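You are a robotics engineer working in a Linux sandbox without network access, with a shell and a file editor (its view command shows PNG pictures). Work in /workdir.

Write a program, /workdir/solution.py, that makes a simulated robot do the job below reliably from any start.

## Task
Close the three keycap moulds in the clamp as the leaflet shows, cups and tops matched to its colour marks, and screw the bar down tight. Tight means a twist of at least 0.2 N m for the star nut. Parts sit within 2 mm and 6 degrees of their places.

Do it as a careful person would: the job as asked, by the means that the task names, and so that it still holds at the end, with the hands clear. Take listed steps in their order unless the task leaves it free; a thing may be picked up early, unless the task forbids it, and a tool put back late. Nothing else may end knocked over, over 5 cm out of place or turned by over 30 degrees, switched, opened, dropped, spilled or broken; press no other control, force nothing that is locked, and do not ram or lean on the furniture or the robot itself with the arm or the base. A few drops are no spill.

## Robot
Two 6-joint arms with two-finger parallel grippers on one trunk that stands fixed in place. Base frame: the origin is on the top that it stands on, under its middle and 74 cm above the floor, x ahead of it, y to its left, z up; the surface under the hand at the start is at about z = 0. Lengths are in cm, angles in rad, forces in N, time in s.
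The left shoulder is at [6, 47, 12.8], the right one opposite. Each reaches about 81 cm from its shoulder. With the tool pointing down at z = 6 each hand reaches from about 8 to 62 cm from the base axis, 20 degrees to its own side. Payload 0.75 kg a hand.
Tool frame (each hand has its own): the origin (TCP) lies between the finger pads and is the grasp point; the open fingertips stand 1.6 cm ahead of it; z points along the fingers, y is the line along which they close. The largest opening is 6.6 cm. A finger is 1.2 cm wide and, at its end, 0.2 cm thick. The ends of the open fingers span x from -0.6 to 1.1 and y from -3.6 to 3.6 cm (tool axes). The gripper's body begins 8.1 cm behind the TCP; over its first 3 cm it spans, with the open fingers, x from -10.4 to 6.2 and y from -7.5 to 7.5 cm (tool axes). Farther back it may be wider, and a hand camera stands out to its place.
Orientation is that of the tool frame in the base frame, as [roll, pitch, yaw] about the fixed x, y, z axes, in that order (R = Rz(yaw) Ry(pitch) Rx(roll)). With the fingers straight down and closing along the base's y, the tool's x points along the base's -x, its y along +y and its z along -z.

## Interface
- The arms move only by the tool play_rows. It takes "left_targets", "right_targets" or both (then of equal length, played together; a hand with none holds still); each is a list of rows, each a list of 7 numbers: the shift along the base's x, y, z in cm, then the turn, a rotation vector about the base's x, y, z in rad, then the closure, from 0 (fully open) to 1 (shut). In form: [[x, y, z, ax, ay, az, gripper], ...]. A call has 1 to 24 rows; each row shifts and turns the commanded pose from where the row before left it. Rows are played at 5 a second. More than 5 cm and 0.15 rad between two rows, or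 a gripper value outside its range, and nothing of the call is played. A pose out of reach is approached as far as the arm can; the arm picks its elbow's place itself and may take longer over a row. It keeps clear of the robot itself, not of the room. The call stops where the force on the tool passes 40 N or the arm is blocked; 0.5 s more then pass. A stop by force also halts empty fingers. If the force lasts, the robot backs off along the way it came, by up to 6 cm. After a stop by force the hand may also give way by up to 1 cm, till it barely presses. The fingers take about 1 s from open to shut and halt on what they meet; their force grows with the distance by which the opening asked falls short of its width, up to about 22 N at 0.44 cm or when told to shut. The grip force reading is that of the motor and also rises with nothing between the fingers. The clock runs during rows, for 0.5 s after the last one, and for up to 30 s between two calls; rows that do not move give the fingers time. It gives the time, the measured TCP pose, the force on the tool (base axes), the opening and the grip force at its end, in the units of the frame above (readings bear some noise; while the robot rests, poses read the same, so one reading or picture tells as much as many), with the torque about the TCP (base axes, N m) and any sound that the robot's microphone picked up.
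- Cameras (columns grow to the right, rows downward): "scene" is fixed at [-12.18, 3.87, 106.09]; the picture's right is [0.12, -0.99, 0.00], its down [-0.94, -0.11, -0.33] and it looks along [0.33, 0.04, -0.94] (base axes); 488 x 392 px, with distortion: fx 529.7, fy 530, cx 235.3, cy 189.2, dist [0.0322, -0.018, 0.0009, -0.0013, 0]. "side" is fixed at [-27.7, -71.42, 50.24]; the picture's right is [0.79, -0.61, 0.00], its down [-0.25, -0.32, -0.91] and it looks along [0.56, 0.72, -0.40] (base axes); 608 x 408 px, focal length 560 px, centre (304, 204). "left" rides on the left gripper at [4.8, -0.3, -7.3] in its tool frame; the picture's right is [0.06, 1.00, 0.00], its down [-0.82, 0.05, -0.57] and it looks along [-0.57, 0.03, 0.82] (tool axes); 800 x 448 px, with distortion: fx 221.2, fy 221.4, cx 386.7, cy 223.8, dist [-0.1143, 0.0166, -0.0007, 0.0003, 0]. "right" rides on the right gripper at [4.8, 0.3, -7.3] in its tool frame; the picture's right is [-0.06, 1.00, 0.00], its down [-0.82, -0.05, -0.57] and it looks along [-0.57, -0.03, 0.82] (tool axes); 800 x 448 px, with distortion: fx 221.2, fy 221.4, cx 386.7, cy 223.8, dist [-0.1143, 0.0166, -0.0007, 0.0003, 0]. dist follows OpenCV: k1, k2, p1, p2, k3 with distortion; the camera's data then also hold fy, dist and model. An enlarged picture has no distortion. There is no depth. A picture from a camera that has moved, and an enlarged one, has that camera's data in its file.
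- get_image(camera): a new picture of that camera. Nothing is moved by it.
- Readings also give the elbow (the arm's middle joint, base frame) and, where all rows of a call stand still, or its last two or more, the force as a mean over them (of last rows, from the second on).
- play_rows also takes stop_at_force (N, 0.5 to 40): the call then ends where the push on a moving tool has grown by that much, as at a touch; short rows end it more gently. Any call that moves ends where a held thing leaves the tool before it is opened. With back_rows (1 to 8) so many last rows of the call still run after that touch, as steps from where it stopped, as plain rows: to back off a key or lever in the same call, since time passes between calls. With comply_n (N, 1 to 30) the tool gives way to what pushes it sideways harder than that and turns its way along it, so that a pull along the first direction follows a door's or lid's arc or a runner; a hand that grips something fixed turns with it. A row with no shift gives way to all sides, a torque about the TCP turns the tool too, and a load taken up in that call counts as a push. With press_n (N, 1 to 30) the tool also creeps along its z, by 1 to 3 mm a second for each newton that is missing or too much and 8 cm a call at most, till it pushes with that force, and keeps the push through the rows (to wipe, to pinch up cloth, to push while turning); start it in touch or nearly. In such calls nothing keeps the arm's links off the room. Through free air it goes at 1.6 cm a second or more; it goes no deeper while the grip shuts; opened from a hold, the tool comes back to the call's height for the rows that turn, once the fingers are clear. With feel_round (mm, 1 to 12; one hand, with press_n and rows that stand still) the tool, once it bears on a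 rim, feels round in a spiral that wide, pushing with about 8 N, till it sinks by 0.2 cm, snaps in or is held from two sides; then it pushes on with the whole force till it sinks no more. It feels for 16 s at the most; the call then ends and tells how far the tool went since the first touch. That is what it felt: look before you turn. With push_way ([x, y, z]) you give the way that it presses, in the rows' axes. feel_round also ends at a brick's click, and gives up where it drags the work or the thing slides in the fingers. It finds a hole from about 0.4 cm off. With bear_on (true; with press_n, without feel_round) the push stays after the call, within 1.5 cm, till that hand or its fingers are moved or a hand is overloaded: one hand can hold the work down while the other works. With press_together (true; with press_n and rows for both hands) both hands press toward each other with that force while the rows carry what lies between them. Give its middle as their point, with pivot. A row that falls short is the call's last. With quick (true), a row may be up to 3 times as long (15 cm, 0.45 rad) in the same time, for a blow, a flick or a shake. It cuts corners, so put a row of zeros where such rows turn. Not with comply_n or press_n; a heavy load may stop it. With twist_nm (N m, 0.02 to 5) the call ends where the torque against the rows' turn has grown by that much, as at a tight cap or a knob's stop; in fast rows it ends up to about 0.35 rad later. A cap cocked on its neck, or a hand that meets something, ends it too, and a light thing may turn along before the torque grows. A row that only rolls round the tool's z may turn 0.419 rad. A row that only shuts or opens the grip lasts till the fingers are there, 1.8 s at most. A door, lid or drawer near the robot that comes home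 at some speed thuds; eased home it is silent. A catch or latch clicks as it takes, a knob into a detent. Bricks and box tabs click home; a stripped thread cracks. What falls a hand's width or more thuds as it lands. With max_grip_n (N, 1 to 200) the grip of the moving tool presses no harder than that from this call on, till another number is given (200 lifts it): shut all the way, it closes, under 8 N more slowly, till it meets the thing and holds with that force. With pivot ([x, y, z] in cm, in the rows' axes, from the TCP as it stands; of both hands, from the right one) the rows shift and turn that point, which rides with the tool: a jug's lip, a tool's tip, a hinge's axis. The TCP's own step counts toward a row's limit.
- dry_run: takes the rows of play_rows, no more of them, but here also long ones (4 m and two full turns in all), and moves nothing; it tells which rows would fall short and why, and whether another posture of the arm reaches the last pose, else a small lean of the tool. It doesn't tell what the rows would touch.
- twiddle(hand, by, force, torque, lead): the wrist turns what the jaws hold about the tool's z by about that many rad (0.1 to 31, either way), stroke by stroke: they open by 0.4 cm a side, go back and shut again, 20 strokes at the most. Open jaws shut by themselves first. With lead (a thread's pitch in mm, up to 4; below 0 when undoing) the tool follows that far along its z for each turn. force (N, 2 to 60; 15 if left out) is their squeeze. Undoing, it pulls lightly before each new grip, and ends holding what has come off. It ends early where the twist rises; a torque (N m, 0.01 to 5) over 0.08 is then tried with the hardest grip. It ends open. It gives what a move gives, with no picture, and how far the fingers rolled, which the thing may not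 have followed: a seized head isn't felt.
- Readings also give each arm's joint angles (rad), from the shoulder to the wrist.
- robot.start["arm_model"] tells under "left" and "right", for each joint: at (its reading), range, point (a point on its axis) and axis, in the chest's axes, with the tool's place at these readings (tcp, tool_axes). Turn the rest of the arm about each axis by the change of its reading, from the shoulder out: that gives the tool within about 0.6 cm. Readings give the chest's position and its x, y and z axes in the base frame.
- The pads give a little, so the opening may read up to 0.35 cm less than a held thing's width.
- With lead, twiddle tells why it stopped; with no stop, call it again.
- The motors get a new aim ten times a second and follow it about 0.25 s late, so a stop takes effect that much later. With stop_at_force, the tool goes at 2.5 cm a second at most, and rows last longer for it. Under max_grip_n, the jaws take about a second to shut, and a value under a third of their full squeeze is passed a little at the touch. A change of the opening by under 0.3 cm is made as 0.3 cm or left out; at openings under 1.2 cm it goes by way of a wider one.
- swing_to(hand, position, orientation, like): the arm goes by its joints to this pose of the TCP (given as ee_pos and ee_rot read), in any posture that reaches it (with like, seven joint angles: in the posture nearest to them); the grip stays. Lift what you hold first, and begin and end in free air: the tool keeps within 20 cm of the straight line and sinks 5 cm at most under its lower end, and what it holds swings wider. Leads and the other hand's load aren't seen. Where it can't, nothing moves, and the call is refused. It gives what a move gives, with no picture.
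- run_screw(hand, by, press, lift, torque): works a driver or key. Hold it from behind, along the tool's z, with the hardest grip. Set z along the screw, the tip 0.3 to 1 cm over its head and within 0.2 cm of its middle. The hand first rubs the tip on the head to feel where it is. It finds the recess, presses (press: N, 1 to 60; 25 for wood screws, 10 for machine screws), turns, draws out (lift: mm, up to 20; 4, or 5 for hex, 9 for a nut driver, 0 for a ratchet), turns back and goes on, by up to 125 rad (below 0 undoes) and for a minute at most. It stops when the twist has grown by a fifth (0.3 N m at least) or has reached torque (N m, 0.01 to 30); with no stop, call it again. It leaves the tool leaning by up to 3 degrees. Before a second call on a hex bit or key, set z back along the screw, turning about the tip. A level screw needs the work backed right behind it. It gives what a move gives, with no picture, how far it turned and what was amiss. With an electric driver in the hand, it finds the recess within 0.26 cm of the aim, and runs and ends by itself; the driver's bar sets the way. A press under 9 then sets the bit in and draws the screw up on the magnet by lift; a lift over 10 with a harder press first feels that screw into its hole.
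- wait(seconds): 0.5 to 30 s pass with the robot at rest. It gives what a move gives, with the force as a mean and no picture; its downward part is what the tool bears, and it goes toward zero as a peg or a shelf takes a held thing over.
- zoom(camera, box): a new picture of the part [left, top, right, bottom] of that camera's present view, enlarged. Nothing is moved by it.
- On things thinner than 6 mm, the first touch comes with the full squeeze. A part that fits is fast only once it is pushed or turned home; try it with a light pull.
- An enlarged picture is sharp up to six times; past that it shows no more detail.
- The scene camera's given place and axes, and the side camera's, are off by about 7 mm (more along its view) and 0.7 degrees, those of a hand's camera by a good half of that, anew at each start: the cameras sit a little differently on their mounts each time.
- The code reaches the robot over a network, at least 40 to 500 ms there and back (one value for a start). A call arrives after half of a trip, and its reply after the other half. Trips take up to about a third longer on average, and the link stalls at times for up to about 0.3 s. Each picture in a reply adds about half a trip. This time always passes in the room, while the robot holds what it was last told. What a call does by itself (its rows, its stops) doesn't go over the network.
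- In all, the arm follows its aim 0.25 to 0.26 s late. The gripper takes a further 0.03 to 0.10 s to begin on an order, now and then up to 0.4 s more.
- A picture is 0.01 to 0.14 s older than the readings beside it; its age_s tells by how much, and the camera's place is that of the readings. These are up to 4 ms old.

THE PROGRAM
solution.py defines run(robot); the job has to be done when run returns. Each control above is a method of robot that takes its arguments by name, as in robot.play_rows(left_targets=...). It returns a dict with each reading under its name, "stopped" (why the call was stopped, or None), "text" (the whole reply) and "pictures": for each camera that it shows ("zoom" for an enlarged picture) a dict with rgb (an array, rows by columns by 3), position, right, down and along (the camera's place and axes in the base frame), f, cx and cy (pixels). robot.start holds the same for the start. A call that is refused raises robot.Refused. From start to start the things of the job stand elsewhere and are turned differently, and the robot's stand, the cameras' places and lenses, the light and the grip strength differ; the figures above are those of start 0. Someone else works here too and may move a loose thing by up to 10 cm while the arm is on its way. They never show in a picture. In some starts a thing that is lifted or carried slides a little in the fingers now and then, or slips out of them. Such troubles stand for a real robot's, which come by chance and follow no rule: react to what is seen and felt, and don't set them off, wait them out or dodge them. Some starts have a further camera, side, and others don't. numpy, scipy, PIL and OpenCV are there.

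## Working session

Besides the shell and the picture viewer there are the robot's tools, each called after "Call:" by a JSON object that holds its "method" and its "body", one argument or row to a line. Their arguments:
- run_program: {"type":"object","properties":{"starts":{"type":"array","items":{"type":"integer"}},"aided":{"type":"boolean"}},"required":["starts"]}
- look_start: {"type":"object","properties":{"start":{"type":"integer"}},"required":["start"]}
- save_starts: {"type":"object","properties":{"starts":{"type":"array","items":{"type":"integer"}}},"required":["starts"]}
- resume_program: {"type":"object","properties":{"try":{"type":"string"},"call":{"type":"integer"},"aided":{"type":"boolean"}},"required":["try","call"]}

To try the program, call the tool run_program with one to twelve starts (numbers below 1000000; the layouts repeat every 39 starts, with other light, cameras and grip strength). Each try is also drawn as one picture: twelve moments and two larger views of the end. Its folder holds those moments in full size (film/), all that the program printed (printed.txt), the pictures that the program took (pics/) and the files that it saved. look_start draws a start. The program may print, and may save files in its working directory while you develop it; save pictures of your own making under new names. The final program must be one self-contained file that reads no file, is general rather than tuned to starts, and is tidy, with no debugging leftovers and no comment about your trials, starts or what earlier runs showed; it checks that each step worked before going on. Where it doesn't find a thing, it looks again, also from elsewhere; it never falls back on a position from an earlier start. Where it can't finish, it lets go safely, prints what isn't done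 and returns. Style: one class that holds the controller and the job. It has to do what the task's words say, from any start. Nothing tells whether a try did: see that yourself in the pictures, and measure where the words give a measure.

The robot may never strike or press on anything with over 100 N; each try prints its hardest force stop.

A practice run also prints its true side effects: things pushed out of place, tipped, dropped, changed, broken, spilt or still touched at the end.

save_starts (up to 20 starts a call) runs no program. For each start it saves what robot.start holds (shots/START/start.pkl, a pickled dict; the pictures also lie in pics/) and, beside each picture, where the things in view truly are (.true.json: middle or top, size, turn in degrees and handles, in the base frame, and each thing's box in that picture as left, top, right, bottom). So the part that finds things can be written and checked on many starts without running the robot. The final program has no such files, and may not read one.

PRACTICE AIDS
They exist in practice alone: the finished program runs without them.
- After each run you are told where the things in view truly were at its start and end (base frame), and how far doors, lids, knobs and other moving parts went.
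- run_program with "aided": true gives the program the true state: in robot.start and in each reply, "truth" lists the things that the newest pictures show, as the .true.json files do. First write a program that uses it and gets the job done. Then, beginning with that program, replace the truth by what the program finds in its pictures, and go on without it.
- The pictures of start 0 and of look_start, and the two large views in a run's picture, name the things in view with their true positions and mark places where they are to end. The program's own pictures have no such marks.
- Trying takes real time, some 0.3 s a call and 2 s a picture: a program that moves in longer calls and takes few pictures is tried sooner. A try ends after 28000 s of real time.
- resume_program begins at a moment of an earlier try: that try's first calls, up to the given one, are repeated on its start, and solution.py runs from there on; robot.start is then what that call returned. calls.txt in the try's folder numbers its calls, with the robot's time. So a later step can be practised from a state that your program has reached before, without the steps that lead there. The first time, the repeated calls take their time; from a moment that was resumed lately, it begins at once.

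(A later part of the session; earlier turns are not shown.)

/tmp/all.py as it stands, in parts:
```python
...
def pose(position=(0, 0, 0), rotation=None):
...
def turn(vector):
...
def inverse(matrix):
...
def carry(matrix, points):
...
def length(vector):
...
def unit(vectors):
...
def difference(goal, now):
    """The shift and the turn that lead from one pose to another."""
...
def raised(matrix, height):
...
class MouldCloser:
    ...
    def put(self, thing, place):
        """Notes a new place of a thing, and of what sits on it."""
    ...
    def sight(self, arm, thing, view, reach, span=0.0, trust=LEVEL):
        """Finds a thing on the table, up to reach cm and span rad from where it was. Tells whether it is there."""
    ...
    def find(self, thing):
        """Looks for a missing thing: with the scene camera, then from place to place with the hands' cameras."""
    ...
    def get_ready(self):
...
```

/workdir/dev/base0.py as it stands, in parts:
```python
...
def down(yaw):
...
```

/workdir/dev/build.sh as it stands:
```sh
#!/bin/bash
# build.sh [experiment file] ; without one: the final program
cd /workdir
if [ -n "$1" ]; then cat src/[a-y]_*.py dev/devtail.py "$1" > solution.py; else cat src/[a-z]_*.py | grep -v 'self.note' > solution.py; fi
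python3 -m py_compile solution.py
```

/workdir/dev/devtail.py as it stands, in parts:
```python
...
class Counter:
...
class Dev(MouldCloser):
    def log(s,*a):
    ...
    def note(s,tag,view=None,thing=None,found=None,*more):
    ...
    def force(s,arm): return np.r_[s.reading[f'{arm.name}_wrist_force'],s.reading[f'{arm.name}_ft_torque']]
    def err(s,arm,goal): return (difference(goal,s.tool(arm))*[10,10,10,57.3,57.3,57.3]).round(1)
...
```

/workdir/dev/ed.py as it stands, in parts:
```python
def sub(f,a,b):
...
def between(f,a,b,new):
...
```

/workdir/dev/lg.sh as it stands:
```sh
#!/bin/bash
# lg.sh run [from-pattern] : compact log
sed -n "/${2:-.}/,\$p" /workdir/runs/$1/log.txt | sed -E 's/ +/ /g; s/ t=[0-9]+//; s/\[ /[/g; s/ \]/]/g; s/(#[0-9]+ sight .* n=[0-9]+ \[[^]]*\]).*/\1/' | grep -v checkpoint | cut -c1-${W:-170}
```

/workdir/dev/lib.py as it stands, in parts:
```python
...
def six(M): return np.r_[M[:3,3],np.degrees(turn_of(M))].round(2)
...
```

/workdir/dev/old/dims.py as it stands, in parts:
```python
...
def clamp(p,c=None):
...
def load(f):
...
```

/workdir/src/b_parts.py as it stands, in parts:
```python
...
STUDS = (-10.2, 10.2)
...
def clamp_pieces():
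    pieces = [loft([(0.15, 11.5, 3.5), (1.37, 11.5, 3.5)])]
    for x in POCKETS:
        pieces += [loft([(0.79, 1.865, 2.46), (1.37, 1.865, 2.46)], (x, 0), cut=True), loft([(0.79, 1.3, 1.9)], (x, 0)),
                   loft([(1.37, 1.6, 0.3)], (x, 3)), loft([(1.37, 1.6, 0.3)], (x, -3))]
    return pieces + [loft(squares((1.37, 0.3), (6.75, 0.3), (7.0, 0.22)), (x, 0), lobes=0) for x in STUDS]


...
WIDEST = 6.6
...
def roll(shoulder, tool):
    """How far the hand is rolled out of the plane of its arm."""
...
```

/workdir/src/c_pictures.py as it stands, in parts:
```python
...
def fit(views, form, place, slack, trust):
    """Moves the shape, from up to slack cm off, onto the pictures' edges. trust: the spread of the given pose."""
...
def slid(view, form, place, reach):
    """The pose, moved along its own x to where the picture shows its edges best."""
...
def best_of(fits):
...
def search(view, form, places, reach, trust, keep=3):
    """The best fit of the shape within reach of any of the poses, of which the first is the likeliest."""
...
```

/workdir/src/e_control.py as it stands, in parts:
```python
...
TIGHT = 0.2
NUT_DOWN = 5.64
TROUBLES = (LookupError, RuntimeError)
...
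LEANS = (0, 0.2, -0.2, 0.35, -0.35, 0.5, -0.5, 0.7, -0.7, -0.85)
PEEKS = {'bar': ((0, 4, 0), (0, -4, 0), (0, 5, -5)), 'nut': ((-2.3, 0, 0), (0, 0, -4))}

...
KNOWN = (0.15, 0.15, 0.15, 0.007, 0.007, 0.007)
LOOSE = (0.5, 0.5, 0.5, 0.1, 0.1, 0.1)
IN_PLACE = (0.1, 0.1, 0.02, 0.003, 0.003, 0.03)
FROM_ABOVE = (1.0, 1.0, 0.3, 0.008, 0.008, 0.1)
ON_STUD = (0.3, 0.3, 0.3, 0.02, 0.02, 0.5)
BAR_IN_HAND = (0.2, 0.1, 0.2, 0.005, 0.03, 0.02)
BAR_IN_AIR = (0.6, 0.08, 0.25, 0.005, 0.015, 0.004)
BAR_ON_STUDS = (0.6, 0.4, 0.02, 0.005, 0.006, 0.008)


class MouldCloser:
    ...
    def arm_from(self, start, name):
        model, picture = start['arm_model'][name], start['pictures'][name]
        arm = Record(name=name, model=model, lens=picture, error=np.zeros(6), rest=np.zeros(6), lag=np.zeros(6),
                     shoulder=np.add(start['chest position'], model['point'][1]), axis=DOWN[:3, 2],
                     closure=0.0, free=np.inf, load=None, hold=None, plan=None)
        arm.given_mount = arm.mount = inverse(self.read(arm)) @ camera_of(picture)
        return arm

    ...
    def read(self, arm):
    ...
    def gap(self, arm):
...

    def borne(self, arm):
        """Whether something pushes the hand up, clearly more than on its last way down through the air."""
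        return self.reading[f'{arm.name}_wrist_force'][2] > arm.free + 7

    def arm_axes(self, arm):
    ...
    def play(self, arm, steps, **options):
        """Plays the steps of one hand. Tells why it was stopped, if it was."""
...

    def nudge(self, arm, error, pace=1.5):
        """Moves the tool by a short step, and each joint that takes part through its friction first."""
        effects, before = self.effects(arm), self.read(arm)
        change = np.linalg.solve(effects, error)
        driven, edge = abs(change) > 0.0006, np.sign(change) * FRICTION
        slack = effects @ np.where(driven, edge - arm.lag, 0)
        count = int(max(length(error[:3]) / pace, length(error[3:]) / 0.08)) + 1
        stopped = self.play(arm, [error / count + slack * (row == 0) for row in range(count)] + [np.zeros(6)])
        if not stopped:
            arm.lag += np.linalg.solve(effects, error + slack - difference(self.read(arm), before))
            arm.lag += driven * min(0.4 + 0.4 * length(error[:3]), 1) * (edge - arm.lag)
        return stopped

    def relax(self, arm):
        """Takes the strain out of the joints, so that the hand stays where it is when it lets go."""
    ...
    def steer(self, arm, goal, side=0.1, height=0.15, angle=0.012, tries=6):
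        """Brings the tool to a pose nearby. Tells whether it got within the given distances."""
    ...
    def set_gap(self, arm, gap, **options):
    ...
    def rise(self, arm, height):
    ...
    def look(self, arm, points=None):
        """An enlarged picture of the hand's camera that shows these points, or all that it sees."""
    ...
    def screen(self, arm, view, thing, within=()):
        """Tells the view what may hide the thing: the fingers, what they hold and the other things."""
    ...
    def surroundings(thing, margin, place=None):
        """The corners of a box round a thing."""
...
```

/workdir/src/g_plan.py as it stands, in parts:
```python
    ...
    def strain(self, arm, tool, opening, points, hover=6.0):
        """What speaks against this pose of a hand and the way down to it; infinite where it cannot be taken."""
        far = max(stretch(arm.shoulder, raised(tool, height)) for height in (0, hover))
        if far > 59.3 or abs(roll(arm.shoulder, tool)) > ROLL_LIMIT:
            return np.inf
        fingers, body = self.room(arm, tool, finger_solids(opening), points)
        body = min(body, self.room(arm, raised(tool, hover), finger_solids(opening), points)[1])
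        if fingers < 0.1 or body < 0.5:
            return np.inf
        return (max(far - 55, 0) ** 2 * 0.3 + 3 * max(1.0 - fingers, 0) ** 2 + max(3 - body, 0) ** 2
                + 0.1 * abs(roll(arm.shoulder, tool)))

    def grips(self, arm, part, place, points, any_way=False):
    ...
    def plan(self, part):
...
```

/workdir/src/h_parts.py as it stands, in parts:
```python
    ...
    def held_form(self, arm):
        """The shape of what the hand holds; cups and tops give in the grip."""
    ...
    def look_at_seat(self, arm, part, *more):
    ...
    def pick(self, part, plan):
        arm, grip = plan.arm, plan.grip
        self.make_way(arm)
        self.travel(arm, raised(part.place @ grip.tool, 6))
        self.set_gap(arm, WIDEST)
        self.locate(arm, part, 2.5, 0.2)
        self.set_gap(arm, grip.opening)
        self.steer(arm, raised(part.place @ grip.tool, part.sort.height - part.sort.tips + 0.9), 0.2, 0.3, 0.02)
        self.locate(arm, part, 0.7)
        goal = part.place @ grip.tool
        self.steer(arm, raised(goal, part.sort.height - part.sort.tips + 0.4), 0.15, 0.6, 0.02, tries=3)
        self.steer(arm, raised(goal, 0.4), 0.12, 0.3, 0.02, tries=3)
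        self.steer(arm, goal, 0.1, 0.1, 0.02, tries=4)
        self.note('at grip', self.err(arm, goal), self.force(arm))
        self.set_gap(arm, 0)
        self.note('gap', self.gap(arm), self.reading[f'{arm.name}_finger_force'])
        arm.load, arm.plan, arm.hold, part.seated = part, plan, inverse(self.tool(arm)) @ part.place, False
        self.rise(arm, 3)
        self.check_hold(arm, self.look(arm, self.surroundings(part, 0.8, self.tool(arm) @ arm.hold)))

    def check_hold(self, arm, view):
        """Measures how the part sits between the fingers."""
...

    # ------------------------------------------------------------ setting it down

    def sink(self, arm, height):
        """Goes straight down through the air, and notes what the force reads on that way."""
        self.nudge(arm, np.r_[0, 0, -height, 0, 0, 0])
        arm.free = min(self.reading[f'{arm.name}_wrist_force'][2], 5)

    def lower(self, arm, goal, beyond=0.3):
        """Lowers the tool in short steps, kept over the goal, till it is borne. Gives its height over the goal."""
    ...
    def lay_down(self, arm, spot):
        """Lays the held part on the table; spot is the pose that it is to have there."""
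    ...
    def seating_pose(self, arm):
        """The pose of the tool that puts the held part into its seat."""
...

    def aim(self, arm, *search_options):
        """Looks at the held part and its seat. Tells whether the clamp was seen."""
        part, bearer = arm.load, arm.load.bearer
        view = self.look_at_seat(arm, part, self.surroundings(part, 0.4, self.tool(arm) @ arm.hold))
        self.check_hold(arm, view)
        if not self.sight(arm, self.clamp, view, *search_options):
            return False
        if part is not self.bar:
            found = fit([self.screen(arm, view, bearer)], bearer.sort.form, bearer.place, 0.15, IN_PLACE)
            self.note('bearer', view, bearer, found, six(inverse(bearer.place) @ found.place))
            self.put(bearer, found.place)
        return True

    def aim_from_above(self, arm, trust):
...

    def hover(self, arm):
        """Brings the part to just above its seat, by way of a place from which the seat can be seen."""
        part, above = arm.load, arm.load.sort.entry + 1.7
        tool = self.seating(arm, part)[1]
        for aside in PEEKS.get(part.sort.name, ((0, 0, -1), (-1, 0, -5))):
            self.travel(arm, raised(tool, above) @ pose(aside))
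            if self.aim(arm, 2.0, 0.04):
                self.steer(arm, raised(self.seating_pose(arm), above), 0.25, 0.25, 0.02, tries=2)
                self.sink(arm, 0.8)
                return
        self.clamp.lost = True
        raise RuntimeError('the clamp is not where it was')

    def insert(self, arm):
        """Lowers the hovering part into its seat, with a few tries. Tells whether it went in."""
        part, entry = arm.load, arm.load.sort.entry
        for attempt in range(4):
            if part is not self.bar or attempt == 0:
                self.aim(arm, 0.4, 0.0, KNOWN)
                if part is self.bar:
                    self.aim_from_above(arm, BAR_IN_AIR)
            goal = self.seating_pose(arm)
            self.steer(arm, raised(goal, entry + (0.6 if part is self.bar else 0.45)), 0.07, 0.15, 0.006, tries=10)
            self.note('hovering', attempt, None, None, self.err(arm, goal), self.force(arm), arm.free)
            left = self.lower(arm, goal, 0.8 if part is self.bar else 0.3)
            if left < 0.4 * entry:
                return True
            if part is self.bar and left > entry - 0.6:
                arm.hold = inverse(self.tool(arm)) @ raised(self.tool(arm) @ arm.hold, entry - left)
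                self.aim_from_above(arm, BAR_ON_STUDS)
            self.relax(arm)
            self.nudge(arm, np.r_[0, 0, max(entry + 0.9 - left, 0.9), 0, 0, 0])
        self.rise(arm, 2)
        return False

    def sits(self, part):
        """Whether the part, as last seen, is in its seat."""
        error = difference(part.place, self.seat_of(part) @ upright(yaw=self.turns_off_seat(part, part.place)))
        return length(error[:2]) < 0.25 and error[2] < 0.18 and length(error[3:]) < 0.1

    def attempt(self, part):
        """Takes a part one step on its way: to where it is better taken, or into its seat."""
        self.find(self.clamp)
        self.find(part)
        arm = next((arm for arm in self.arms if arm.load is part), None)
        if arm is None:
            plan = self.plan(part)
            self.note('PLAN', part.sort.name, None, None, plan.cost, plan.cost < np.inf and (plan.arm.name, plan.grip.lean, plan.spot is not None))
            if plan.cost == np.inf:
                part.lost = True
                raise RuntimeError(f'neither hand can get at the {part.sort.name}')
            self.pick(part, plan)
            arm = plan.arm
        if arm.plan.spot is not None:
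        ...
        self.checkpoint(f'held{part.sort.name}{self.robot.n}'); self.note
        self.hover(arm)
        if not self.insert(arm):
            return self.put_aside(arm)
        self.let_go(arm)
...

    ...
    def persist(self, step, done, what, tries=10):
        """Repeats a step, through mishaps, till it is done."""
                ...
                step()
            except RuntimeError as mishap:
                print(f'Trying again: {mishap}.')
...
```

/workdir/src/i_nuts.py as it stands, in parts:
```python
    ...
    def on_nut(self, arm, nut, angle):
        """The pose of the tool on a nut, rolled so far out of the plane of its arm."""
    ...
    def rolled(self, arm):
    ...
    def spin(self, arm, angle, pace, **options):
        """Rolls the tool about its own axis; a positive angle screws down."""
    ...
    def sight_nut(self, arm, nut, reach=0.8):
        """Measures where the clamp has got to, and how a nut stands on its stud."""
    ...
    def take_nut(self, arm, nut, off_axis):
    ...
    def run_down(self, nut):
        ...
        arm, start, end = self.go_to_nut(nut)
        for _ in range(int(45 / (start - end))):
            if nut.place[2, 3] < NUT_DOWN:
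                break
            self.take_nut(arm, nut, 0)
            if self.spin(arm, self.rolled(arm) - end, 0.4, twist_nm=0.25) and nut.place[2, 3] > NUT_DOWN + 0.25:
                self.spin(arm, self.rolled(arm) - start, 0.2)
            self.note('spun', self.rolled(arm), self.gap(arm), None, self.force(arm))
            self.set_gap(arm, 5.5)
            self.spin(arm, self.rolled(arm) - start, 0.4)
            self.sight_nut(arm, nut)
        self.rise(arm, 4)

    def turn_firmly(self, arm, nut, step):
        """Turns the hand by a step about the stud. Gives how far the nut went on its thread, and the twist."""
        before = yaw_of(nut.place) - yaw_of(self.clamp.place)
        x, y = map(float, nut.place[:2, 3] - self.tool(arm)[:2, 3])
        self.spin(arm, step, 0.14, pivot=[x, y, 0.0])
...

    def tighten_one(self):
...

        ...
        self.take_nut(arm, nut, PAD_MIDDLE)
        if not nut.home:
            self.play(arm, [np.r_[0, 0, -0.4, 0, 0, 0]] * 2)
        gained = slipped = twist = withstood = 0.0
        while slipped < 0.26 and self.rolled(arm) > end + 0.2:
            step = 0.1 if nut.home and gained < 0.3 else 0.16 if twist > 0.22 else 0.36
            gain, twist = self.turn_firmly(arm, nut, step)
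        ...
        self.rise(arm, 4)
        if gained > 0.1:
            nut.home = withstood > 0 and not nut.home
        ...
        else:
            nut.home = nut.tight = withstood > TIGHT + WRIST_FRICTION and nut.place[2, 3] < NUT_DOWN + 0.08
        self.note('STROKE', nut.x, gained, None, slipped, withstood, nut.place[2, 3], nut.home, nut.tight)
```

View /tmp/t.png

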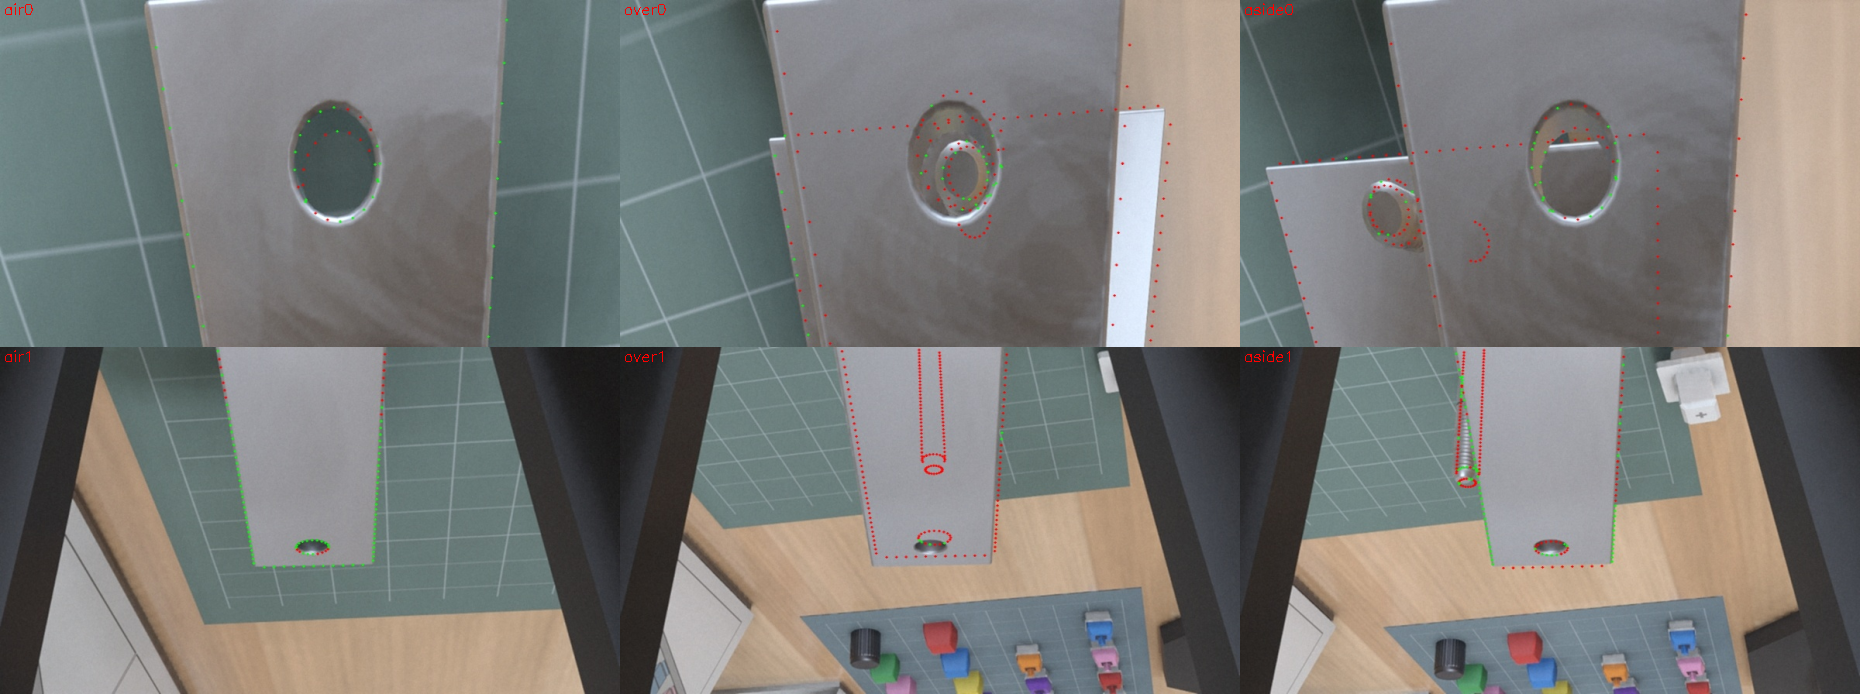

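```bash
cd /workdir && cat /tmp/c.py; W=130 dev/lg.sh 041_start47 SCREW | grep -E "firm|STROKE|shut|spun|SCREW|stopped" | tail -62
```

```text
import re,sys,numpy as np
for r in sys.argv[1:]:
    print('==',r); cur=[];g=0
    for l in open(f'/workdir/runs/{r}/log.txt'):
        if ' firm ' in l:
            w=re.sub(r'[][]',' ',l).split()[3:]; g+=float(w[1]); cur.append('%.1f:%.2f/%.0f'%(g,float(w[8]),float(w[5])))
        if 'STROKE' in l:
            w=l.split()[3:]; print('  ',w[0],*(cur[-11:] if g<4.5 else cur[1::3])); cur=[]; g=0
[1019] firm 0.36 0.3696823987352728 2.62 [-3.9 0.8 8.1 0.19 0.2 0.17] -1.347140238871014
[1021] firm 0.36 0.3663224005554579 2.62 [-2.5 0. 8.5 0.41 0.27 0.2] -1.7044532659740272
[1023] firm 0.36 0.3544010620269324 2.62 [-3.4 1.7 9.2 0.43 0.2 0.18] -2.064473042186769
[1025] firm 0.36 0.36674107868014477 2.62 [-3.4 5.6 7. -0.12 0.03 0.12] -2.4330664462475733
[1027] STROKE 10.2 5.033837886203171 0.0061621137968278505 0.0 5.469804523053241 False False
[1027] SCREW right 2.6 -2.6
[1046] shut [-0.7 0.4 0.4 0.1 0. 0.4] 2.62 [3.2 5.1 -0.3 0.01 0.08 0.09]
[1049] firm 0.36 0.3499893642043888 2.62 [0. -0.6 1.2 -0.29 0.03 0.38] 2.251982795004502
[1051] firm 0.16 0.1560136750823456 2.62 [1.4 2.2 5.3 -0.28 -0.03 0.29] 2.0899143850253683
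[1053] firm 0.16 0.14219070247737103 2.62 [0. 0.2 0.5 -0.08 0.04 0.54] 1.9342549842618366
[1055] firm 0.16 0.14115344897793763 2.62 [0.2 0.2 0.7 -0.22 0.1 0.59] 1.7582354958551036
[1057] firm 0.16 0.07252486562839548 2.66 [0.9 -1.2 0.6 -0.11 0.02 0.58] 1.5989532508627011
[1059] firm 0.16 0.048252032422130484 2.69 [-1. -1.4 0.3 -0.14 0.04 0.51] 1.4314037477853185
[1061] firm 0.16 -0.0019404537673875094 2.62 [-0.6 1.5 -0.7 -0.19 0.1 0.25] 1.2723843930204461
[1063] STROKE -10.2 0.9081836350251815 0.41181636497481844 0.58 5.422647977069785 True False
[1063] SCREW left 2.6 -2.6
[1078] shut [0.1 0.5 -1.9 0.4 0.3 0.1] 2.69 [3.5 -6.1 -0.5 -0.03 -0.03 0.02]
[1081] firm 0.36 0.36215968870474863 2.69 [0.3 1. 4.3 0.19 0.37 0.16] 2.250284652194675
[1083] firm 0.36 0.3577942046773565 2.69 [0.2 1.9 4. 0.18 0.15 0.1] 1.8774073012359196
[1085] firm 0.36 0.3641738320669748 2.69 [0.6 2. 2.1 -0.09 -0.01 0.11] 1.5128852325841624
[1087] firm 0.36 0.3531432933770972 2.69 [0.9 0.4 1.3 -0.22 0.02 0.19] 1.154360851066703
[1089] firm 0.36 0.36020320535917466 2.69 [0. 2.1 3.2 -0.36 0.01 0.12] 0.7932315384736701
[1091] firm 0.36 0.34569480245002987 2.69 [0.1 -1.9 3. -0.17 0.19 0.23] 0.44415589518362175
[1093] firm 0.16 0.17124007587637663 2.66 [-0.1 -1.1 1.2 -0.16 0.36 0.18] 0.2844838785809247
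[1095] firm 0.36 0.36508774455848453 2.69 [0.1 1.2 3.5 -0.13 0.33 0.15] -0.0780986769748111
[1097] firm 0.36 0.3569964229566209 2.69 [0.2 -1.8 3.9 -0.11 0.32 0.16] -0.42516672770288944
[1099] firm 0.36 0.3569834836763674 2.69 [-0.1 0.2 1.7 -0.06 0.27 0.15] -0.7837678829205967
[1101] firm 0.36 0.3749502572739873 2.69 [0.5 -3.2 5.6 0.03 -0.06 0.11] -1.1478763171086217
[1103] firm 0.36 0.017354176039691582 2.62 [1. -2.9 4.4 0.14 0.1 0.39] -1.4971479526270346
[1105] STROKE 10.2 3.7857811870169105 0.33421881298308986 0.39 5.44833725084949 True False
[1105] SCREW left 2.6 -2.6
[1117] shut [-0.4 -0.1 -2.2 0.5 0.2 -0.5] 2.62 [0.5 -4.3 -0.5 0.09 0.28 0.05]
[1119] firm 0.1 -0.0017210181463165192 2.66 [0.5 -3.5 -0.4 -0.01 -0.07 0.51] 2.5195533548422704
[1121] firm 0.1 0.00495588601496412 2.69 [0.6 -1.1 -0.8 -0.06 0.07 0.45] 2.418698433655873
[1123] firm 0.1 -0.007743955682660383 2.69 [-0.5 -1. 1. -0.13 0.06 0.37] 2.3167898147179926
[1125] STROKE 10.2 -0.004509087814012783 0.30450908781401287 0.51 5.449164784332902 True True
[1125] SCREW right 2.6 -2.6
[1139] shut [-0. 0.6 0.4 0.1 -0.1 0.] 2.66 [0.1 -1.8 2.4 0.33 0.03 -0.04]
[1141] firm 0.1 0.09562038507238686 2.66 [-0.3 0.5 1.9 -0.29 0. 0.13] 2.5120548610643
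[1143] firm 0.1 0.0992002983872546 2.66 [0.2 0. 2.7 -0.35 -0.03 0.11] 2.41228585142116
[1145] firm 0.1 0.10455779685079487 2.66 [-0.6 -1.6 4.4 -0.15 -0.06 0.14] 2.3101760528729987
[1147] firm 0.1 0.09583225139386604 2.66 [-1.3 -2.4 3.3 -0.29 0.05 0.14] 2.2095943828889224
[1149] firm 0.36 0.3672592308878219 2.66 [-2.1 -3.5 2.3 0.43 -0.17 0.08] 1.848699061794016
[1151] firm 0.36 0.3177008501773459 2.69 [-1.3 -3.7 -0.1 0.45 -0.22 0.17] 1.4933362764225588
[1153] firm 0.36 0.36773418250737694 2.69 [0.4 -1.2 1.6 -0.18 0.07 0.11] 1.131459802829581
[1155] firm 0.36 0.3630124686993364 2.69 [-0.5 -2.3 2.6 0.14 -0.07 0.16] 0.7648324309412895
[1157] firm 0.36 0.3514679298852374 2.69 [-0.9 -4.1 2. 0.18 -0.3 0.12] 0.42429603949393524
[1159] firm 0.36 0.3479516119028719 2.69 [0.9 -1. 1.8 -0.27 -0.23 0.19] 0.062045967783264544
[1161] firm 0.36 0.2864444673236494 2.69 [1.7 -0.9 0.2 0.17 0.14 0.32] -0.2972351476824713
[1163] firm 0.16 0.03825821987032717 2.66 [0.6 -3.2 1.2 0.08 -0.05 0.32] -0.4412834160625332
[1165] firm 0.16 -0.004615835274444549 2.62 [0.3 -1.8 2.4 0.1 0.02 0.58] -0.598600112598032
[1167] STROKE -10.2 2.830423857683825 0.4095761423161751 0.58 5.491575341493303 False False
[1167] SCREW right 2.6 -2.6
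[1181] shut [-0.3 0.6 0.3 -0.1 -0. -0.1] 2.62 [2.7 6.9 0.2 -0.11 0.02 0.02]
[1184] firm 0.36 0.006753318163314592 2.69 [-0.1 1.1 3.4 -0.12 0.02 0.37] 2.2420865777176946
[1186] STROKE -10.2 0.006753318163314592 0.3532466818366854 0.37 5.465559844766302 True True
[1186] SCREW left 2.6 -2.6
[1201] shut [0.2 0.9 -1.8 0.2 0.4 0.] 2.62 [2.5 -4.5 0.5 0.14 0.3 -0.04]
[1203] firm 0.1 0.0018879649221856948 2.66 [1.6 -6.2 0.3 0.09 0.07 0.59] 2.5220370025292773
[1205] firm 0.1 -0.010676354318507317 2.69 [2.9 -6.4 0.3 0.08 0.04 0.47] 2.4212690218989756
[1207] firm 0.1 0.00933708169774096 2.66 [1.9 -4.1 0.2 0.07 0.22 0.33] 2.3139977228760724
[1209] STROKE 10.2 0.0005486923014193373 0.29945130769858075 0.59 5.4548911472023445 True True
```

```bash
cd /workdir && python3 - <<'EOF'
import sys; sys.path.insert(0,'dev')
from ed import *
sub('b_parts.py',"(7.0, 0.22))","(7.0, 0.18))")
sub('e_control.py',"""PEEKS = {'bar': ((0, 4, 0), (0, -4, 0), (0, 5, -5)),""","""PEEKS = {'bar': ((0, 3, 0), (0, -3, 0), (0, 5, -5)),""")
sub('e_control.py',"""FROM_ABOVE = (1.0, 1.0, 0.3, 0.008, 0.008, 0.1)
""","")
sub('e_control.py',"""BAR_IN_HAND = (0.2, 0.1, 0.2, 0.005, 0.03, 0.02)
BAR_IN_AIR = (0.6, 0.08, 0.25, 0.005, 0.015, 0.004)
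BAR_ON_STUDS = (0.6, 0.4, 0.02, 0.005, 0.006, 0.008)
""","""BAR_IN_HAND = (0.3, 0.1, 0.2, 0.005, 0.05, 0.02)
""")
sub('e_control.py',"NUT_DOWN = 5.64","NUT_DOWN = 5.73")
sub('e_control.py',"closure=0.0, free=np.inf, load=None, hold=None, plan=None)","closure=0.0, free=np.inf, load=None, hold=None, plan=None, missed=[])")
sub('e_control.py',"""    def nudge(self, arm, error, pace=1.5):
""","""    def command_anew(self, arm):
        \"\"\"Gives the hand its pose outright, a little higher, so that the axis of its command is known.\"\"\"
        here = self.read(arm)
        position = here[:3, 3] + (*0.5 * unit(arm.shoulder[:2] - here[:2, 3]), 1.5)
        self.reading = self.robot.swing_to(hand=arm.name, position=position.tolist(),
                                           orientation=Rotation.from_matrix(here[:3, :3]).as_euler('xyz').tolist(),
                                           like=list(self.reading[f'{arm.name}_joint angles']))
        arm.axis, arm.rest, arm.lag = here[:3, 2], np.zeros(6), np.zeros(6)

    def nudge(self, arm, error, pace=1.5):
""")
sub('g_plan.py',"""        return (max(far - 55, 0) ** 2 * 0.3 + 3 * max(1.0 - fingers, 0) ** 2 + max(3 - body, 0) ** 2
                + 0.1 * abs(roll(arm.shoulder, tool)))
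""","""        missed = sum(length(difference(tool, other) * [1, 1, 1, 10, 10, 10]) < 1.8 for other in arm.missed)
        return (max(far - 55, 0) ** 2 * 0.3 + 3 * max(1.0 - fingers, 0) ** 2 + max(3 - body, 0) ** 2
                + 0.1 * abs(roll(arm.shoulder, tool)) + 4 * missed)
""")
sub('h_parts.py',"""        self.note('at grip', self.err(arm, goal), self.force(arm))
""","""        self.note('at grip', self.err(arm, goal), self.force(arm))
        if length(difference(goal, self.tool(arm))[:3] * [1, 1, 0.8]) > 0.35:
            arm.missed.append(goal)
            raise RuntimeError(f'the fingers have not got round the {part.sort.name}')
""")
between('h_parts.py',"""        self.check_hold(arm, self.look(arm, self.surroundings(part, 0.8, self.tool(arm) @ arm.hold)))

    def check_hold""","""    # ------------------------------------------------------------ setting it down""",'''        self.check_hold(arm)

    def close_ups(self, arm):
        """Pictures of both ends of the held bar, the one under the camera first; none of smaller parts."""
        ends = sorted(STUDS, key=lambda x: -carry(arm.hold, (x, 0, 0))[0]) if arm.load is self.bar else []
        return [self.look(arm, carry(self.tool(arm) @ arm.hold, list(product((x - 1.5, x + 1.5), (-4, 4), (-1.5, 1)))))
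                for x in ends]

    def check_hold(self, arm, views=None):
        """Measures how the part sits between the fingers. Gives by how much it has turned there."""
        part, form = arm.load, self.held_form(arm)
        views = views or [self.look(arm, self.surroundings(part, 0.8, self.tool(arm) @ arm.hold)), *self.close_ups(arm)]
        view, tool = self.screen(arm, views[0], part), self.tool(arm, views[0].read)
        for other in views[1:]:
            other.camera, other.solids = view.camera, view.solids

        def near(places, reach):
            if part is not self.bar:
                return search(view, form, places, reach, LOOSE)
            return best_of(fit(views, form, start, 0.3, BAR_IN_HAND)
                           for place in places for start in (place, slid(views[1], form, place, 2 * reach)))

        found = near([tool @ arm.hold], 0.5)
        if found.quality < 0.7:
            depths, step = ((0, 0.5), 0.03) if part is self.bar else ((-0.3, 0.3, 0.9), 0.1)
            swung = [tool @ pose((0, 0, depth), turn((0, k * step, 0))) @ arm.hold for k in range(-6, 7) for depth in depths]
            found = best_of([found, near(swung, 1.0)])
        self.note('hold', view, part, found, np.round(difference(inverse(tool) @ found.place, arm.hold) * [10, 10, 10, 57, 57, 57], 1))
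        if found.quality < 0.5:
            raise RuntimeError(f'the {part.sort.name} cannot be made out between the fingers')
        before, arm.hold = arm.hold, inverse(tool) @ found.place
        return length(difference(arm.hold, before)[3:])

''')
sub('h_parts.py',"""        self.check_hold(arm, self.look(arm, self.surroundings(part, 0.8, self.tool(arm) @ arm.hold)))
        goal = spot""","""        self.check_hold(arm)
        goal = spot""")
between('h_parts.py',"""    def aim(self, arm""","""    def hover(self""",'''    def aim(self, arm, *search_options):
        """Looks at the held part and its seat. Tells whether the clamp was seen."""
        part, bearer = arm.load, arm.load.bearer
        views = [self.look_at_seat(arm, part, self.surroundings(part, 0.4, self.tool(arm) @ arm.hold)), *self.close_ups(arm)]
        self.check_hold(arm, views)
        if not self.sight(arm, self.clamp, views[0], *search_options):
            return False
        found = fit([self.screen(arm, view, bearer) for view in views], bearer.sort.form, bearer.place, 0.15, IN_PLACE)
        for view in views: self.note('bearer', view, bearer, found, six(inverse(bearer.place) @ found.place))
        self.put(bearer, found.place)
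        return True

''')
between('h_parts.py',"""    def insert(self, arm""","""    def sits(self""",'''    def thread_on(self, arm, goal, leeway):
        """Lowers the bar over the studs as long as neither end is held up. Tells whether both ends got down."""
        for beyond in (-1.7, -0.9, 0.8):
            left = self.lower(arm, goal, beyond)
            if self.check_hold(arm) > 0.03 or left > max(-beyond, 0) + 0.5:
                return False
        ends = carry(self.tool(arm) @ arm.hold, [(x, 0, 0) for x in STUDS])
        self.note('ENDS', carry(inverse(self.clamp.place), ends).ravel())
        return ends[:, 2].max() < self.bar.sort.seat + leeway

    def insert(self, arm):
        """Lowers the held part into its seat, with a few tries. Tells whether it went in."""
        part, entry = arm.load, arm.load.sort.entry
        for attempt in range(4):
            self.hover(arm)
            if part is not self.bar:
                self.aim(arm, 0.4, 0.0, KNOWN)
            goal = self.seating_pose(arm)
            self.steer(arm, raised(goal, entry + 0.45), 0.07, 0.15, 0.006, tries=10)
            self.note('hovering', attempt, None, None, self.err(arm, goal), self.force(arm), arm.free)
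            if self.thread_on(arm, goal, 0.2 + 0.05 * attempt) if part is self.bar else self.lower(arm, goal) < 0.4 * entry:
                return True
            self.relax(arm)
            self.rise(arm, difference(goal, self.tool(arm))[2] + entry + 2)
        return False

''')
sub('h_parts.py',"""        self.hover(arm)
        if not self.insert(arm):""","""        if not self.insert(arm):""")
sub('h_parts.py',"except RuntimeError as mishap:","except (RuntimeError, self.robot.Refused) as mishap:")
sub('i_nuts.py',"""        self.set_gap(arm, WIDEST)
        self.sight_nut(arm, nut, 2.0)
""","""        self.command_anew(arm)
        self.set_gap(arm, WIDEST)
        self.sight_nut(arm, nut, 2.0)
""")
between('i_nuts.py',"""        for _ in range(int(45""","""    def turn_firmly""",'''        for _ in range(int(45 / (start - end))):
            if nut.place[2, 3] < NUT_DOWN:
                break
            self.take_nut(arm, nut, 0)
            stopped = self.spin(arm, self.rolled(arm) - end, 0.4, twist_nm=0.25)
            if stopped and nut.place[2, 3] > NUT_DOWN + 0.2:
                self.spin(arm, self.rolled(arm) - start, 0.14)
            self.note('spun', self.rolled(arm), self.gap(arm), None, self.force(arm))
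            self.set_gap(arm, 5.5)
            if stopped:
                break
            self.spin(arm, self.rolled(arm) - start, 0.4)
            self.sight_nut(arm, nut)
        self.rise(arm, 4)

''')
between('i_nuts.py',"""        if not nut.home:
            self.play""","""        if gained > 0.1:""",'''        lowest = self.on_nut(arm, nut, 0)[2, 3] - 0.25
        pushed = gained = slipped = twist = withstood = 0.0
        while slipped < 0.26 and self.rolled(arm) > end + 0.2:
            while not nut.home and pushed < 2.5 and self.push_on(arm) < 6 and self.tool(arm)[2, 3] > lowest:
                self.play(arm, [np.r_[0, 0, -0.3, 0, 0, 0]])
                pushed += 0.3
            step = 0.1 if nut.home and gained < 0.3 else 0.16 if twist > 0.22 else 0.36
            gain, twist = self.turn_firmly(arm, nut, step)
            gained, slipped = gained + gain, slipped + step - gain
            withstood = max(withstood, twist) if gain < step / 2 else 0.0
            nut.home &= gained < 0.3
        self.play(arm, [np.r_[0, 0, pushed, 0, 0, 0]])
        self.set_gap(arm, 5.5)
        self.rise(arm, 4)
''')
sub('i_nuts.py',"step = 0.1 if nut.home and gained < 0.3 else","step = 0.1 if nut.home else")
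sub('i_nuts.py',"nut.place[2, 3] < NUT_DOWN + 0.08","nut.place[2, 3] < NUT_DOWN")
sub('e_control.py','''    def borne(self, arm):
        """Whether something pushes the hand up, clearly more than on its last way down through the air."""
        return self.reading[f'{arm.name}_wrist_force'][2] > arm.free + 7
''','''    def push_on(self, arm):
        return self.reading[f'{arm.name}_wrist_force'][2]

    def borne(self, arm):
        """Whether something pushes the hand up, clearly more than on its last way down through the air."""
        return self.push_on(arm) > arm.free + 7
''')
sub('h_parts.py',"arm.free = min(self.reading[f'{arm.name}_wrist_force'][2], 5)","arm.free = min(self.push_on(arm), 5)")
EOF
cat > dev/x27.py <<'EOF'
def run(robot):
    s=Dev(Counter(robot)); s.get_ready()
    part=s.bar
    def take():
        s.find(s.clamp); s.find(part); plan=s.plan(part); s.log('PLAN',plan.cost,plan.cost<np.inf and (plan.arm.name,plan.spot is not None)); s.pick(part,plan)
        if plan.spot is not None: s.lay_down(plan.arm, plan.tool @ inverse(plan.grip.tool))
    s.persist(take,lambda: any(a.load for a in s.arms),'take')
    arm=next(a for a in s.arms if a.load)
    for k in range(3):
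        ok=s.insert(arm); s.log('RESULT',ok)
        if ok: s.relax(arm); s.rise(arm,5)
EOF
dev/build.sh dev/x27.py; cat dev/t_plan.py; ls shots | wc -l
```

```text
from lib import *
from truth import truth
import pickle,time,sys,types
NM={'clamp':'mould clamp','cup':'mould cup','core':'stem core','top':'mould top','bar':'pressure bar','nut':'star nut'}
def world(s,rng):
    st=pickle.load(open(f'/workdir/shots/{s}/start.pkl','rb')); c=MouldCloser(types.SimpleNamespace(start=st)); T=truth(s)
    for k in NM:
        tt=[t for t in T if t['name']==NM[k]]; rng.shuffle(tt)
        for th,t in zip([x for x in [c.clamp,*c.parts] if x.sort.name==k],tt): th.place=upright(*t['centre'][:2],0,np.radians(t['yaw'])); th.lost=False
    for t in T:
        if t['name']=='mould leaflet': c.leaflet=upright(*t['centre'][:2],0,np.radians(t['yaw']))@upright(y=-9.65)
    return c
if __name__=='__main__':
  for s in map(int,sys.argv[1:]):
    c=world(s,np.random.default_rng(s)); out=[]; t=time.time()
    for p in c.parts:
        if p is c.cores[0]: c.share_out(c.cores)
        if p is c.nuts[0]: c.share_out(c.nuts)
        txt=p.sort.name[:3]
        for k in range(3):
            pl=c.plan(p)
            if pl.cost==np.inf: txt+=f':FAIL{p.place[:2,3]}'; break
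            txt+=f":{pl.arm.name[0]}{pl.cost:.0f}"+(f"/{pl.grip.lean}" if pl.grip.lean else '')
            if pl.spot is None: break
            p.place=pl.spot; txt+=f"({pl.spot[0,3]:.0f},{pl.spot[1,3]:.0f})"
        p.place=c.seat_of(p); p.seated=True
        if txt.count(':')>1 or pl.cost>3: out.append(txt)
    print(s,f'{time.time()-t:.0f}s',' '.join(out),flush=True)
39
```

Call:
{"method": "run_program", "body": {
  "starts": [50,46,52,45]
}}

```text
start 50: the program crashed; ended at 192 s after 155 calls; force stops 0; side effects: none; picture: runs/048_start50/film.png
truly, at the start (base frame, cm): mould clamp middle [20.3, 7.4, 3.5], turned -88.0 degrees; mould cup middle [3.8, 20.3, 1.4], turned -129.0 degrees; mould cup middle [26.7, 39.1, 1.4], turned -122.0 degrees; mould cup middle [12.9, 11.2, 1.4], turned 176.0 degrees; stem core middle [15.5, -13.8, 1.2], turned 73.0 degrees; stem core middle [9.1, -11.7, 1.2], turned -27.0 degrees; stem core middle [34.9, -20.1, 1.2], turned -15.0 degrees; mould top middle [22.9, -19.0, 0.8], turned -145.0 degrees; mould top middle [12.1, -0.3, 0.8], turned 148.0 degrees; mould top middle [32.7, -7.7, 0.8], turned -178.0 degrees; pressure bar middle [30.2, 13.4, 0.5], turned -89.0 degrees; star nut middle [19.5, 25.1, 0.7], turned 166.0 degrees; star nut middle [22.9, -9.1, 0.7], turned 145.0 degrees; mould leaflet middle [45.2, 27.3, 13.3], turned -93.0 degrees; green t-shirt middle [64.6, -20.0, 0.2], its own corners (two of the hem, then the upper outer ends) [[82.9, -6.5, 0.2], [82.8, -33.4, 0.5], [55.9, -40.9, 0.3], [55.9, 0.9, 0.3]], the middle of its top edge [48.6, -20.0, 0.2], 100% lying open; folded green t-shirt middle [71.4, 13.5, 3.0], turned 91.0 degrees
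truly, at the end (base frame, cm): mould clamp middle [24.5, 17.4, 4.0], turned -87.0 degrees; mould cup middle [3.8, 20.3, 1.4], turned -129.0 degrees; mould cup middle [26.7, 39.1, 1.4], turned -122.0 degrees; mould cup middle [12.9, 11.2, 1.4], turned 176.0 degrees; stem core middle [15.5, -13.8, 1.2], turned 73.0 degrees; stem core middle [9.1, -11.7, 1.2], turned -27.0 degrees; stem core middle [34.9, -20.1, 1.2], turned -15.0 degrees; mould top middle [22.9, -19.0, 0.8], turned -145.0 degrees; mould top middle [12.1, -0.3, 0.8], turned 148.0 degrees; mould top middle [32.7, -7.7, 0.8], turned -178.0 degrees; pressure bar middle [24.3, 17.4, 2.5], turned -87.0 degrees; star nut middle [19.5, 25.2, 0.7], turned 165.0 degrees; star nut middle [22.9, -9.1, 0.7], turned 145.0 degrees; mould leaflet middle [45.2, 27.3, 13.3], turned -93.0 degrees
Trying again: the bar is not where it was.
Traceback (most recent call last):
  File "solution.py", line 1681, in run
    ok=s.insert(arm); s.log('RESULT',ok)
  File "solution.py", line 1369, in insert
    self.hover(arm)
    ~~~~~~~~~~^^^^^
  File "solution.py", line 1347, in hover
    self.travel(arm, raised(tool, above) @ pose(aside))
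    ~~~~~~~~~~~^^^^^^^^^^^^^^^^^^^^^^^^^^^^^^^^^^^^^^^^
  File "solution.py", line 854, in travel
    stopped = self.follow(arm, self.route(arm, goal))
  File "solution.py", line 784, in follow
    stopped = self.play(arm, steps)
  File "solution.py", line 732, in play
    raise RuntimeError(f'the {arm.load.sort.name} is not in the {arm.name} hand')
RuntimeError: the bar is not in the left hand

start 46: the program crashed; ended at 290 s after 264 calls; force stops 0; side effects: none; picture: runs/048_start46/film.png
truly, at the start (base frame, cm): mould clamp middle [21.1, -4.5, 3.5], turned -101.0 degrees; mould cup middle [20.6, -22.7, 1.4], turned -10.0 degrees; mould cup middle [9.5, -7.8, 1.4], turned -161.0 degrees; mould cup middle [8.5, 4.9, 1.4], turned 54.0 degrees; stem core middle [31.2, -15.5, 1.2], turned 86.0 degrees; stem core middle [16.5, 12.7, 1.2], turned 3.0 degrees; stem core middle [28.1, -20.9, 1.2], turned -164.0 degrees; mould top middle [29.3, -34.2, 0.8], turned 177.0 degrees; mould top middle [38.6, -42.1, 0.8], turned 96.0 degrees; mould top middle [10.0, -25.6, 0.8], turned -78.0 degrees; pressure bar middle [31.9, -0.3, 0.5], turned -92.0 degrees; star nut middle [24.0, 12.5, 0.7], turned 130.0 degrees; star nut middle [16.1, -34.9, 0.7], turned 124.0 degrees; pad keycap middle [34.2, 44.9, 0.6], turned -93.0 degrees; pad keycap middle [34.2, 49.7, 0.6], turned -87.0 degrees; volume knob middle [34.2, 40.1, 0.8], turned -90.0 degrees
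truly, at the end (base frame, cm): mould clamp middle [22.7, -13.4, 3.5], turned -50.0 degrees; mould cup middle [20.6, -22.7, 1.4], turned -10.0 degrees; mould cup middle [9.5, -7.8, 1.4], turned -161.0 degrees; mould cup middle [8.5, 4.9, 1.4], turned 54.0 degrees; stem core middle [31.2, -15.5, 1.2], turned 86.0 degrees; stem core middle [16.5, 12.7, 1.2], turned 3.0 degrees; stem core middle [94.2, -177.1, -72.4], turned 73.0 degrees; mould top middle [29.3, -34.2, 0.8], turned 177.0 degrees; mould top middle [38.6, -42.1, 0.8], turned 96.0 degrees; mould top middle [10.0, -25.6, 0.8], turned -78.0 degrees; pressure bar middle [20.4, -14.6, 4.2], turned -65.0 degrees; star nut middle [24.0, 12.5, 0.7], turned 130.0 degrees; star nut middle [16.1, -34.9, 0.7], turned 124.0 degrees; pad switch middle [24.6, 54.5, 0.8], turned -89.0 degrees; pad switch middle [19.8, 54.5, 0.8], turned -96.0 degrees; pad switch middle [24.6, 49.7, 0.8], turned -84.0 degrees
Traceback (most recent call last):
  File "solution.py", line 1681, in run
    ok=s.insert(arm); s.log('RESULT',ok)
  File "solution.py", line 1369, in insert
    self.hover(arm)
    ~~~~~~~~~~^^^^^
  File "solution.py", line 1347, in hover
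    self.travel(arm, raised(tool, above) @ pose(aside))
    ~~~~~~~~~~~^^^^^^^^^^^^^^^^^^^^^^^^^^^^^^^^^^^^^^^^
  File "solution.py", line 854, in travel
    stopped = self.follow(arm, self.route(arm, goal))
  File "solution.py", line 784, in follow
    stopped = self.play(arm, steps)
  File "solution.py", line 732, in play
    raise RuntimeError(f'the {arm.load.sort.name} is not in the {arm.name} hand')
RuntimeError: the bar is not in the right hand

start 52: the program crashed; ended at 114 s after 87 calls; force stops 0; side effects: none; picture: runs/048_start52/film.png
truly, at the start (base frame, cm): mould clamp middle [26.1, -1.2, 3.5], turned -88.0 degrees; mould cup middle [18.3, 30.2, 1.4], turned 48.0 degrees; mould cup middle [22.0, 20.1, 1.4], turned 94.0 degrees; mould cup middle [28.2, 26.2, 1.4], turned 93.0 degrees; stem core middle [11.3, -9.6, 1.2], turned 46.0 degrees; stem core middle [41.7, -17.3, 1.2], turned -178.0 degrees; stem core middle [7.6, -5.0, 1.2], turned -104.0 degrees; mould top middle [28.0, -39.5, 0.8], turned 110.0 degrees; mould top middle [32.1, -27.0, 0.8], turned 132.0 degrees; mould top middle [20.2, -20.6, 0.8], turned 139.0 degrees; pressure bar middle [33.8, 4.5, 0.5], turned -87.0 degrees; star nut middle [11.7, 14.8, 0.7], turned -136.0 degrees; star nut middle [35.9, -12.4, 0.7], turned 62.0 degrees; mould leaflet middle [48.8, 18.6, 13.3], turned -94.0 degrees; green t-shirt middle [69.6, -30.0, 0.2], its own corners (two of the hem, then the upper outer ends) [[87.9, -16.5, 0.2], [87.8, -43.4, 0.5], [60.9, -50.9, 0.3], [60.9, -9.1, 0.3]], the middle of its top edge [53.6, -30.0, 0.2], 100% lying open; pad keycap middle [29.4, 45.1, 0.6], turned -88.0 degrees
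truly, at the end (base frame, cm): mould clamp middle [30.2, 8.7, 3.5], turned -90.0 degrees; mould cup middle [18.3, 30.2, 1.4], turned 48.0 degrees; mould cup middle [22.0, 20.1, 1.4], turned 94.0 degrees; mould cup middle [28.2, 26.2, 1.4], turned 93.0 degrees; stem core middle [11.3, -9.6, 1.2], turned 46.0 degrees; stem core middle [41.7, -17.3, 1.2], turned -178.0 degrees; stem core middle [7.6, -5.0, 1.2], turned -104.0 degrees; mould top middle [28.0, -39.5, 0.8], turned 110.0 degrees; mould top middle [32.1, -27.0, 0.8], turned 132.0 degrees; mould top middle [20.2, -20.6, 0.8], turned 139.0 degrees; pressure bar middle [30.3, 8.6, 1.9], turned -90.0 degrees; star nut middle [11.7, 14.8, 0.7], turned -136.0 degrees; star nut middle [35.9, -12.4, 0.7], turned 62.0 degrees; mould leaflet middle [48.8, 18.6, 13.3], turned -94.0 degrees; pad keycap middle [29.4, 45.1, 0.6], turned -88.0 degrees; volume knob middle [34.2, 45.1, 0.8], turned -90.0 degrees
Traceback (most recent call last):
  File "solution.py", line 1681, in run
    ok=s.insert(arm); s.log('RESULT',ok)
  File "solution.py", line 1369, in insert
    self.hover(arm)
    ~~~~~~~~~~^^^^^
  File "solution.py", line 1347, in hover
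    self.travel(arm, raised(tool, above) @ pose(aside))
    ~~~~~~~~~~~^^^^^^^^^^^^^^^^^^^^^^^^^^^^^^^^^^^^^^^^
  File "solution.py", line 854, in travel
    stopped = self.follow(arm, self.route(arm, goal))
  File "solution.py", line 784, in follow
    stopped = self.play(arm, steps)
  File "solution.py", line 732, in play
    raise RuntimeError(f'the {arm.load.sort.name} is not in the {arm.name} hand')
RuntimeError: the bar is not in the left hand

start 45: the program ran to its end; ended at 306 s after 345 calls; force stops 0; side effects: cast bar is still touched; picture: runs/048_start45/film.png
truly, at the start (base frame, cm): mould clamp middle [22.7, 11.5, 3.5], turned -92.0 degrees; mould cup middle [8.1, 8.8, 1.4], turned -105.0 degrees; mould cup middle [7.2, 23.7, 1.4], turned -88.0 degrees; mould cup middle [25.2, 46.7, 1.4], turned -156.0 degrees; stem core middle [24.5, 32.8, 1.2], turned 44.0 degrees; stem core middle [15.5, -3.2, 1.2], turned -1.0 degrees; stem core middle [19.0, 27.3, 1.2], turned 31.0 degrees; mould top middle [40.2, -19.3, 0.8], turned 7.0 degrees; mould top middle [29.6, -25.7, 0.8], turned -24.0 degrees; mould top middle [39.7, -0.1, 0.8], turned 46.0 degrees; pressure bar middle [32.2, 3.1, 0.5], turned -94.0 degrees; star nut middle [30.6, 30.4, 0.7], turned 97.0 degrees; star nut middle [24.3, -11.8, 0.7], turned 174.0 degrees; mould leaflet middle [47.4, 34.4, 13.3], turned -88.0 degrees; pad keycap middle [29.4, 55.1, 0.6], turned -88.0 degrees; volume knob middle [34.2, 55.1, 0.8], turned -90.0 degrees
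truly, at the end (base frame, cm): mould clamp middle [22.6, 11.5, 3.5], turned -92.0 degrees; mould cup middle [8.1, 8.8, 1.4], turned -105.0 degrees; mould cup middle [7.2, 23.7, 1.4], turned -88.0 degrees; mould cup middle [25.2, 46.7, 1.4], turned -156.0 degrees; stem core middle [24.5, 32.8, 1.2], turned 44.0 degrees; stem core middle [15.5, -3.2, 1.2], turned -1.0 degrees; stem core middle [19.0, 27.3, 1.2], turned 31.0 degrees; mould top middle [40.2, -19.3, 0.8], turned 7.0 degrees; mould top middle [29.6, -25.7, 0.8], turned -24.0 degrees; mould top middle [39.7, -0.1, 0.8], turned 46.0 degrees; pressure bar middle [22.9, 11.7, 9.3], turned -91.0 degrees; star nut middle [30.6, 30.4, 0.7], turned 97.0 degrees; star nut middle [24.3, -11.8, 0.7], turned 174.0 degrees; mould leaflet middle [47.4, 34.4, 13.3], turned -88.0 degrees; pad switch middle [19.8, 55.1, 0.8], turned -94.0 degrees; pad keycap middle [29.4, 55.1, 0.6], turned -88.0 degrees
```

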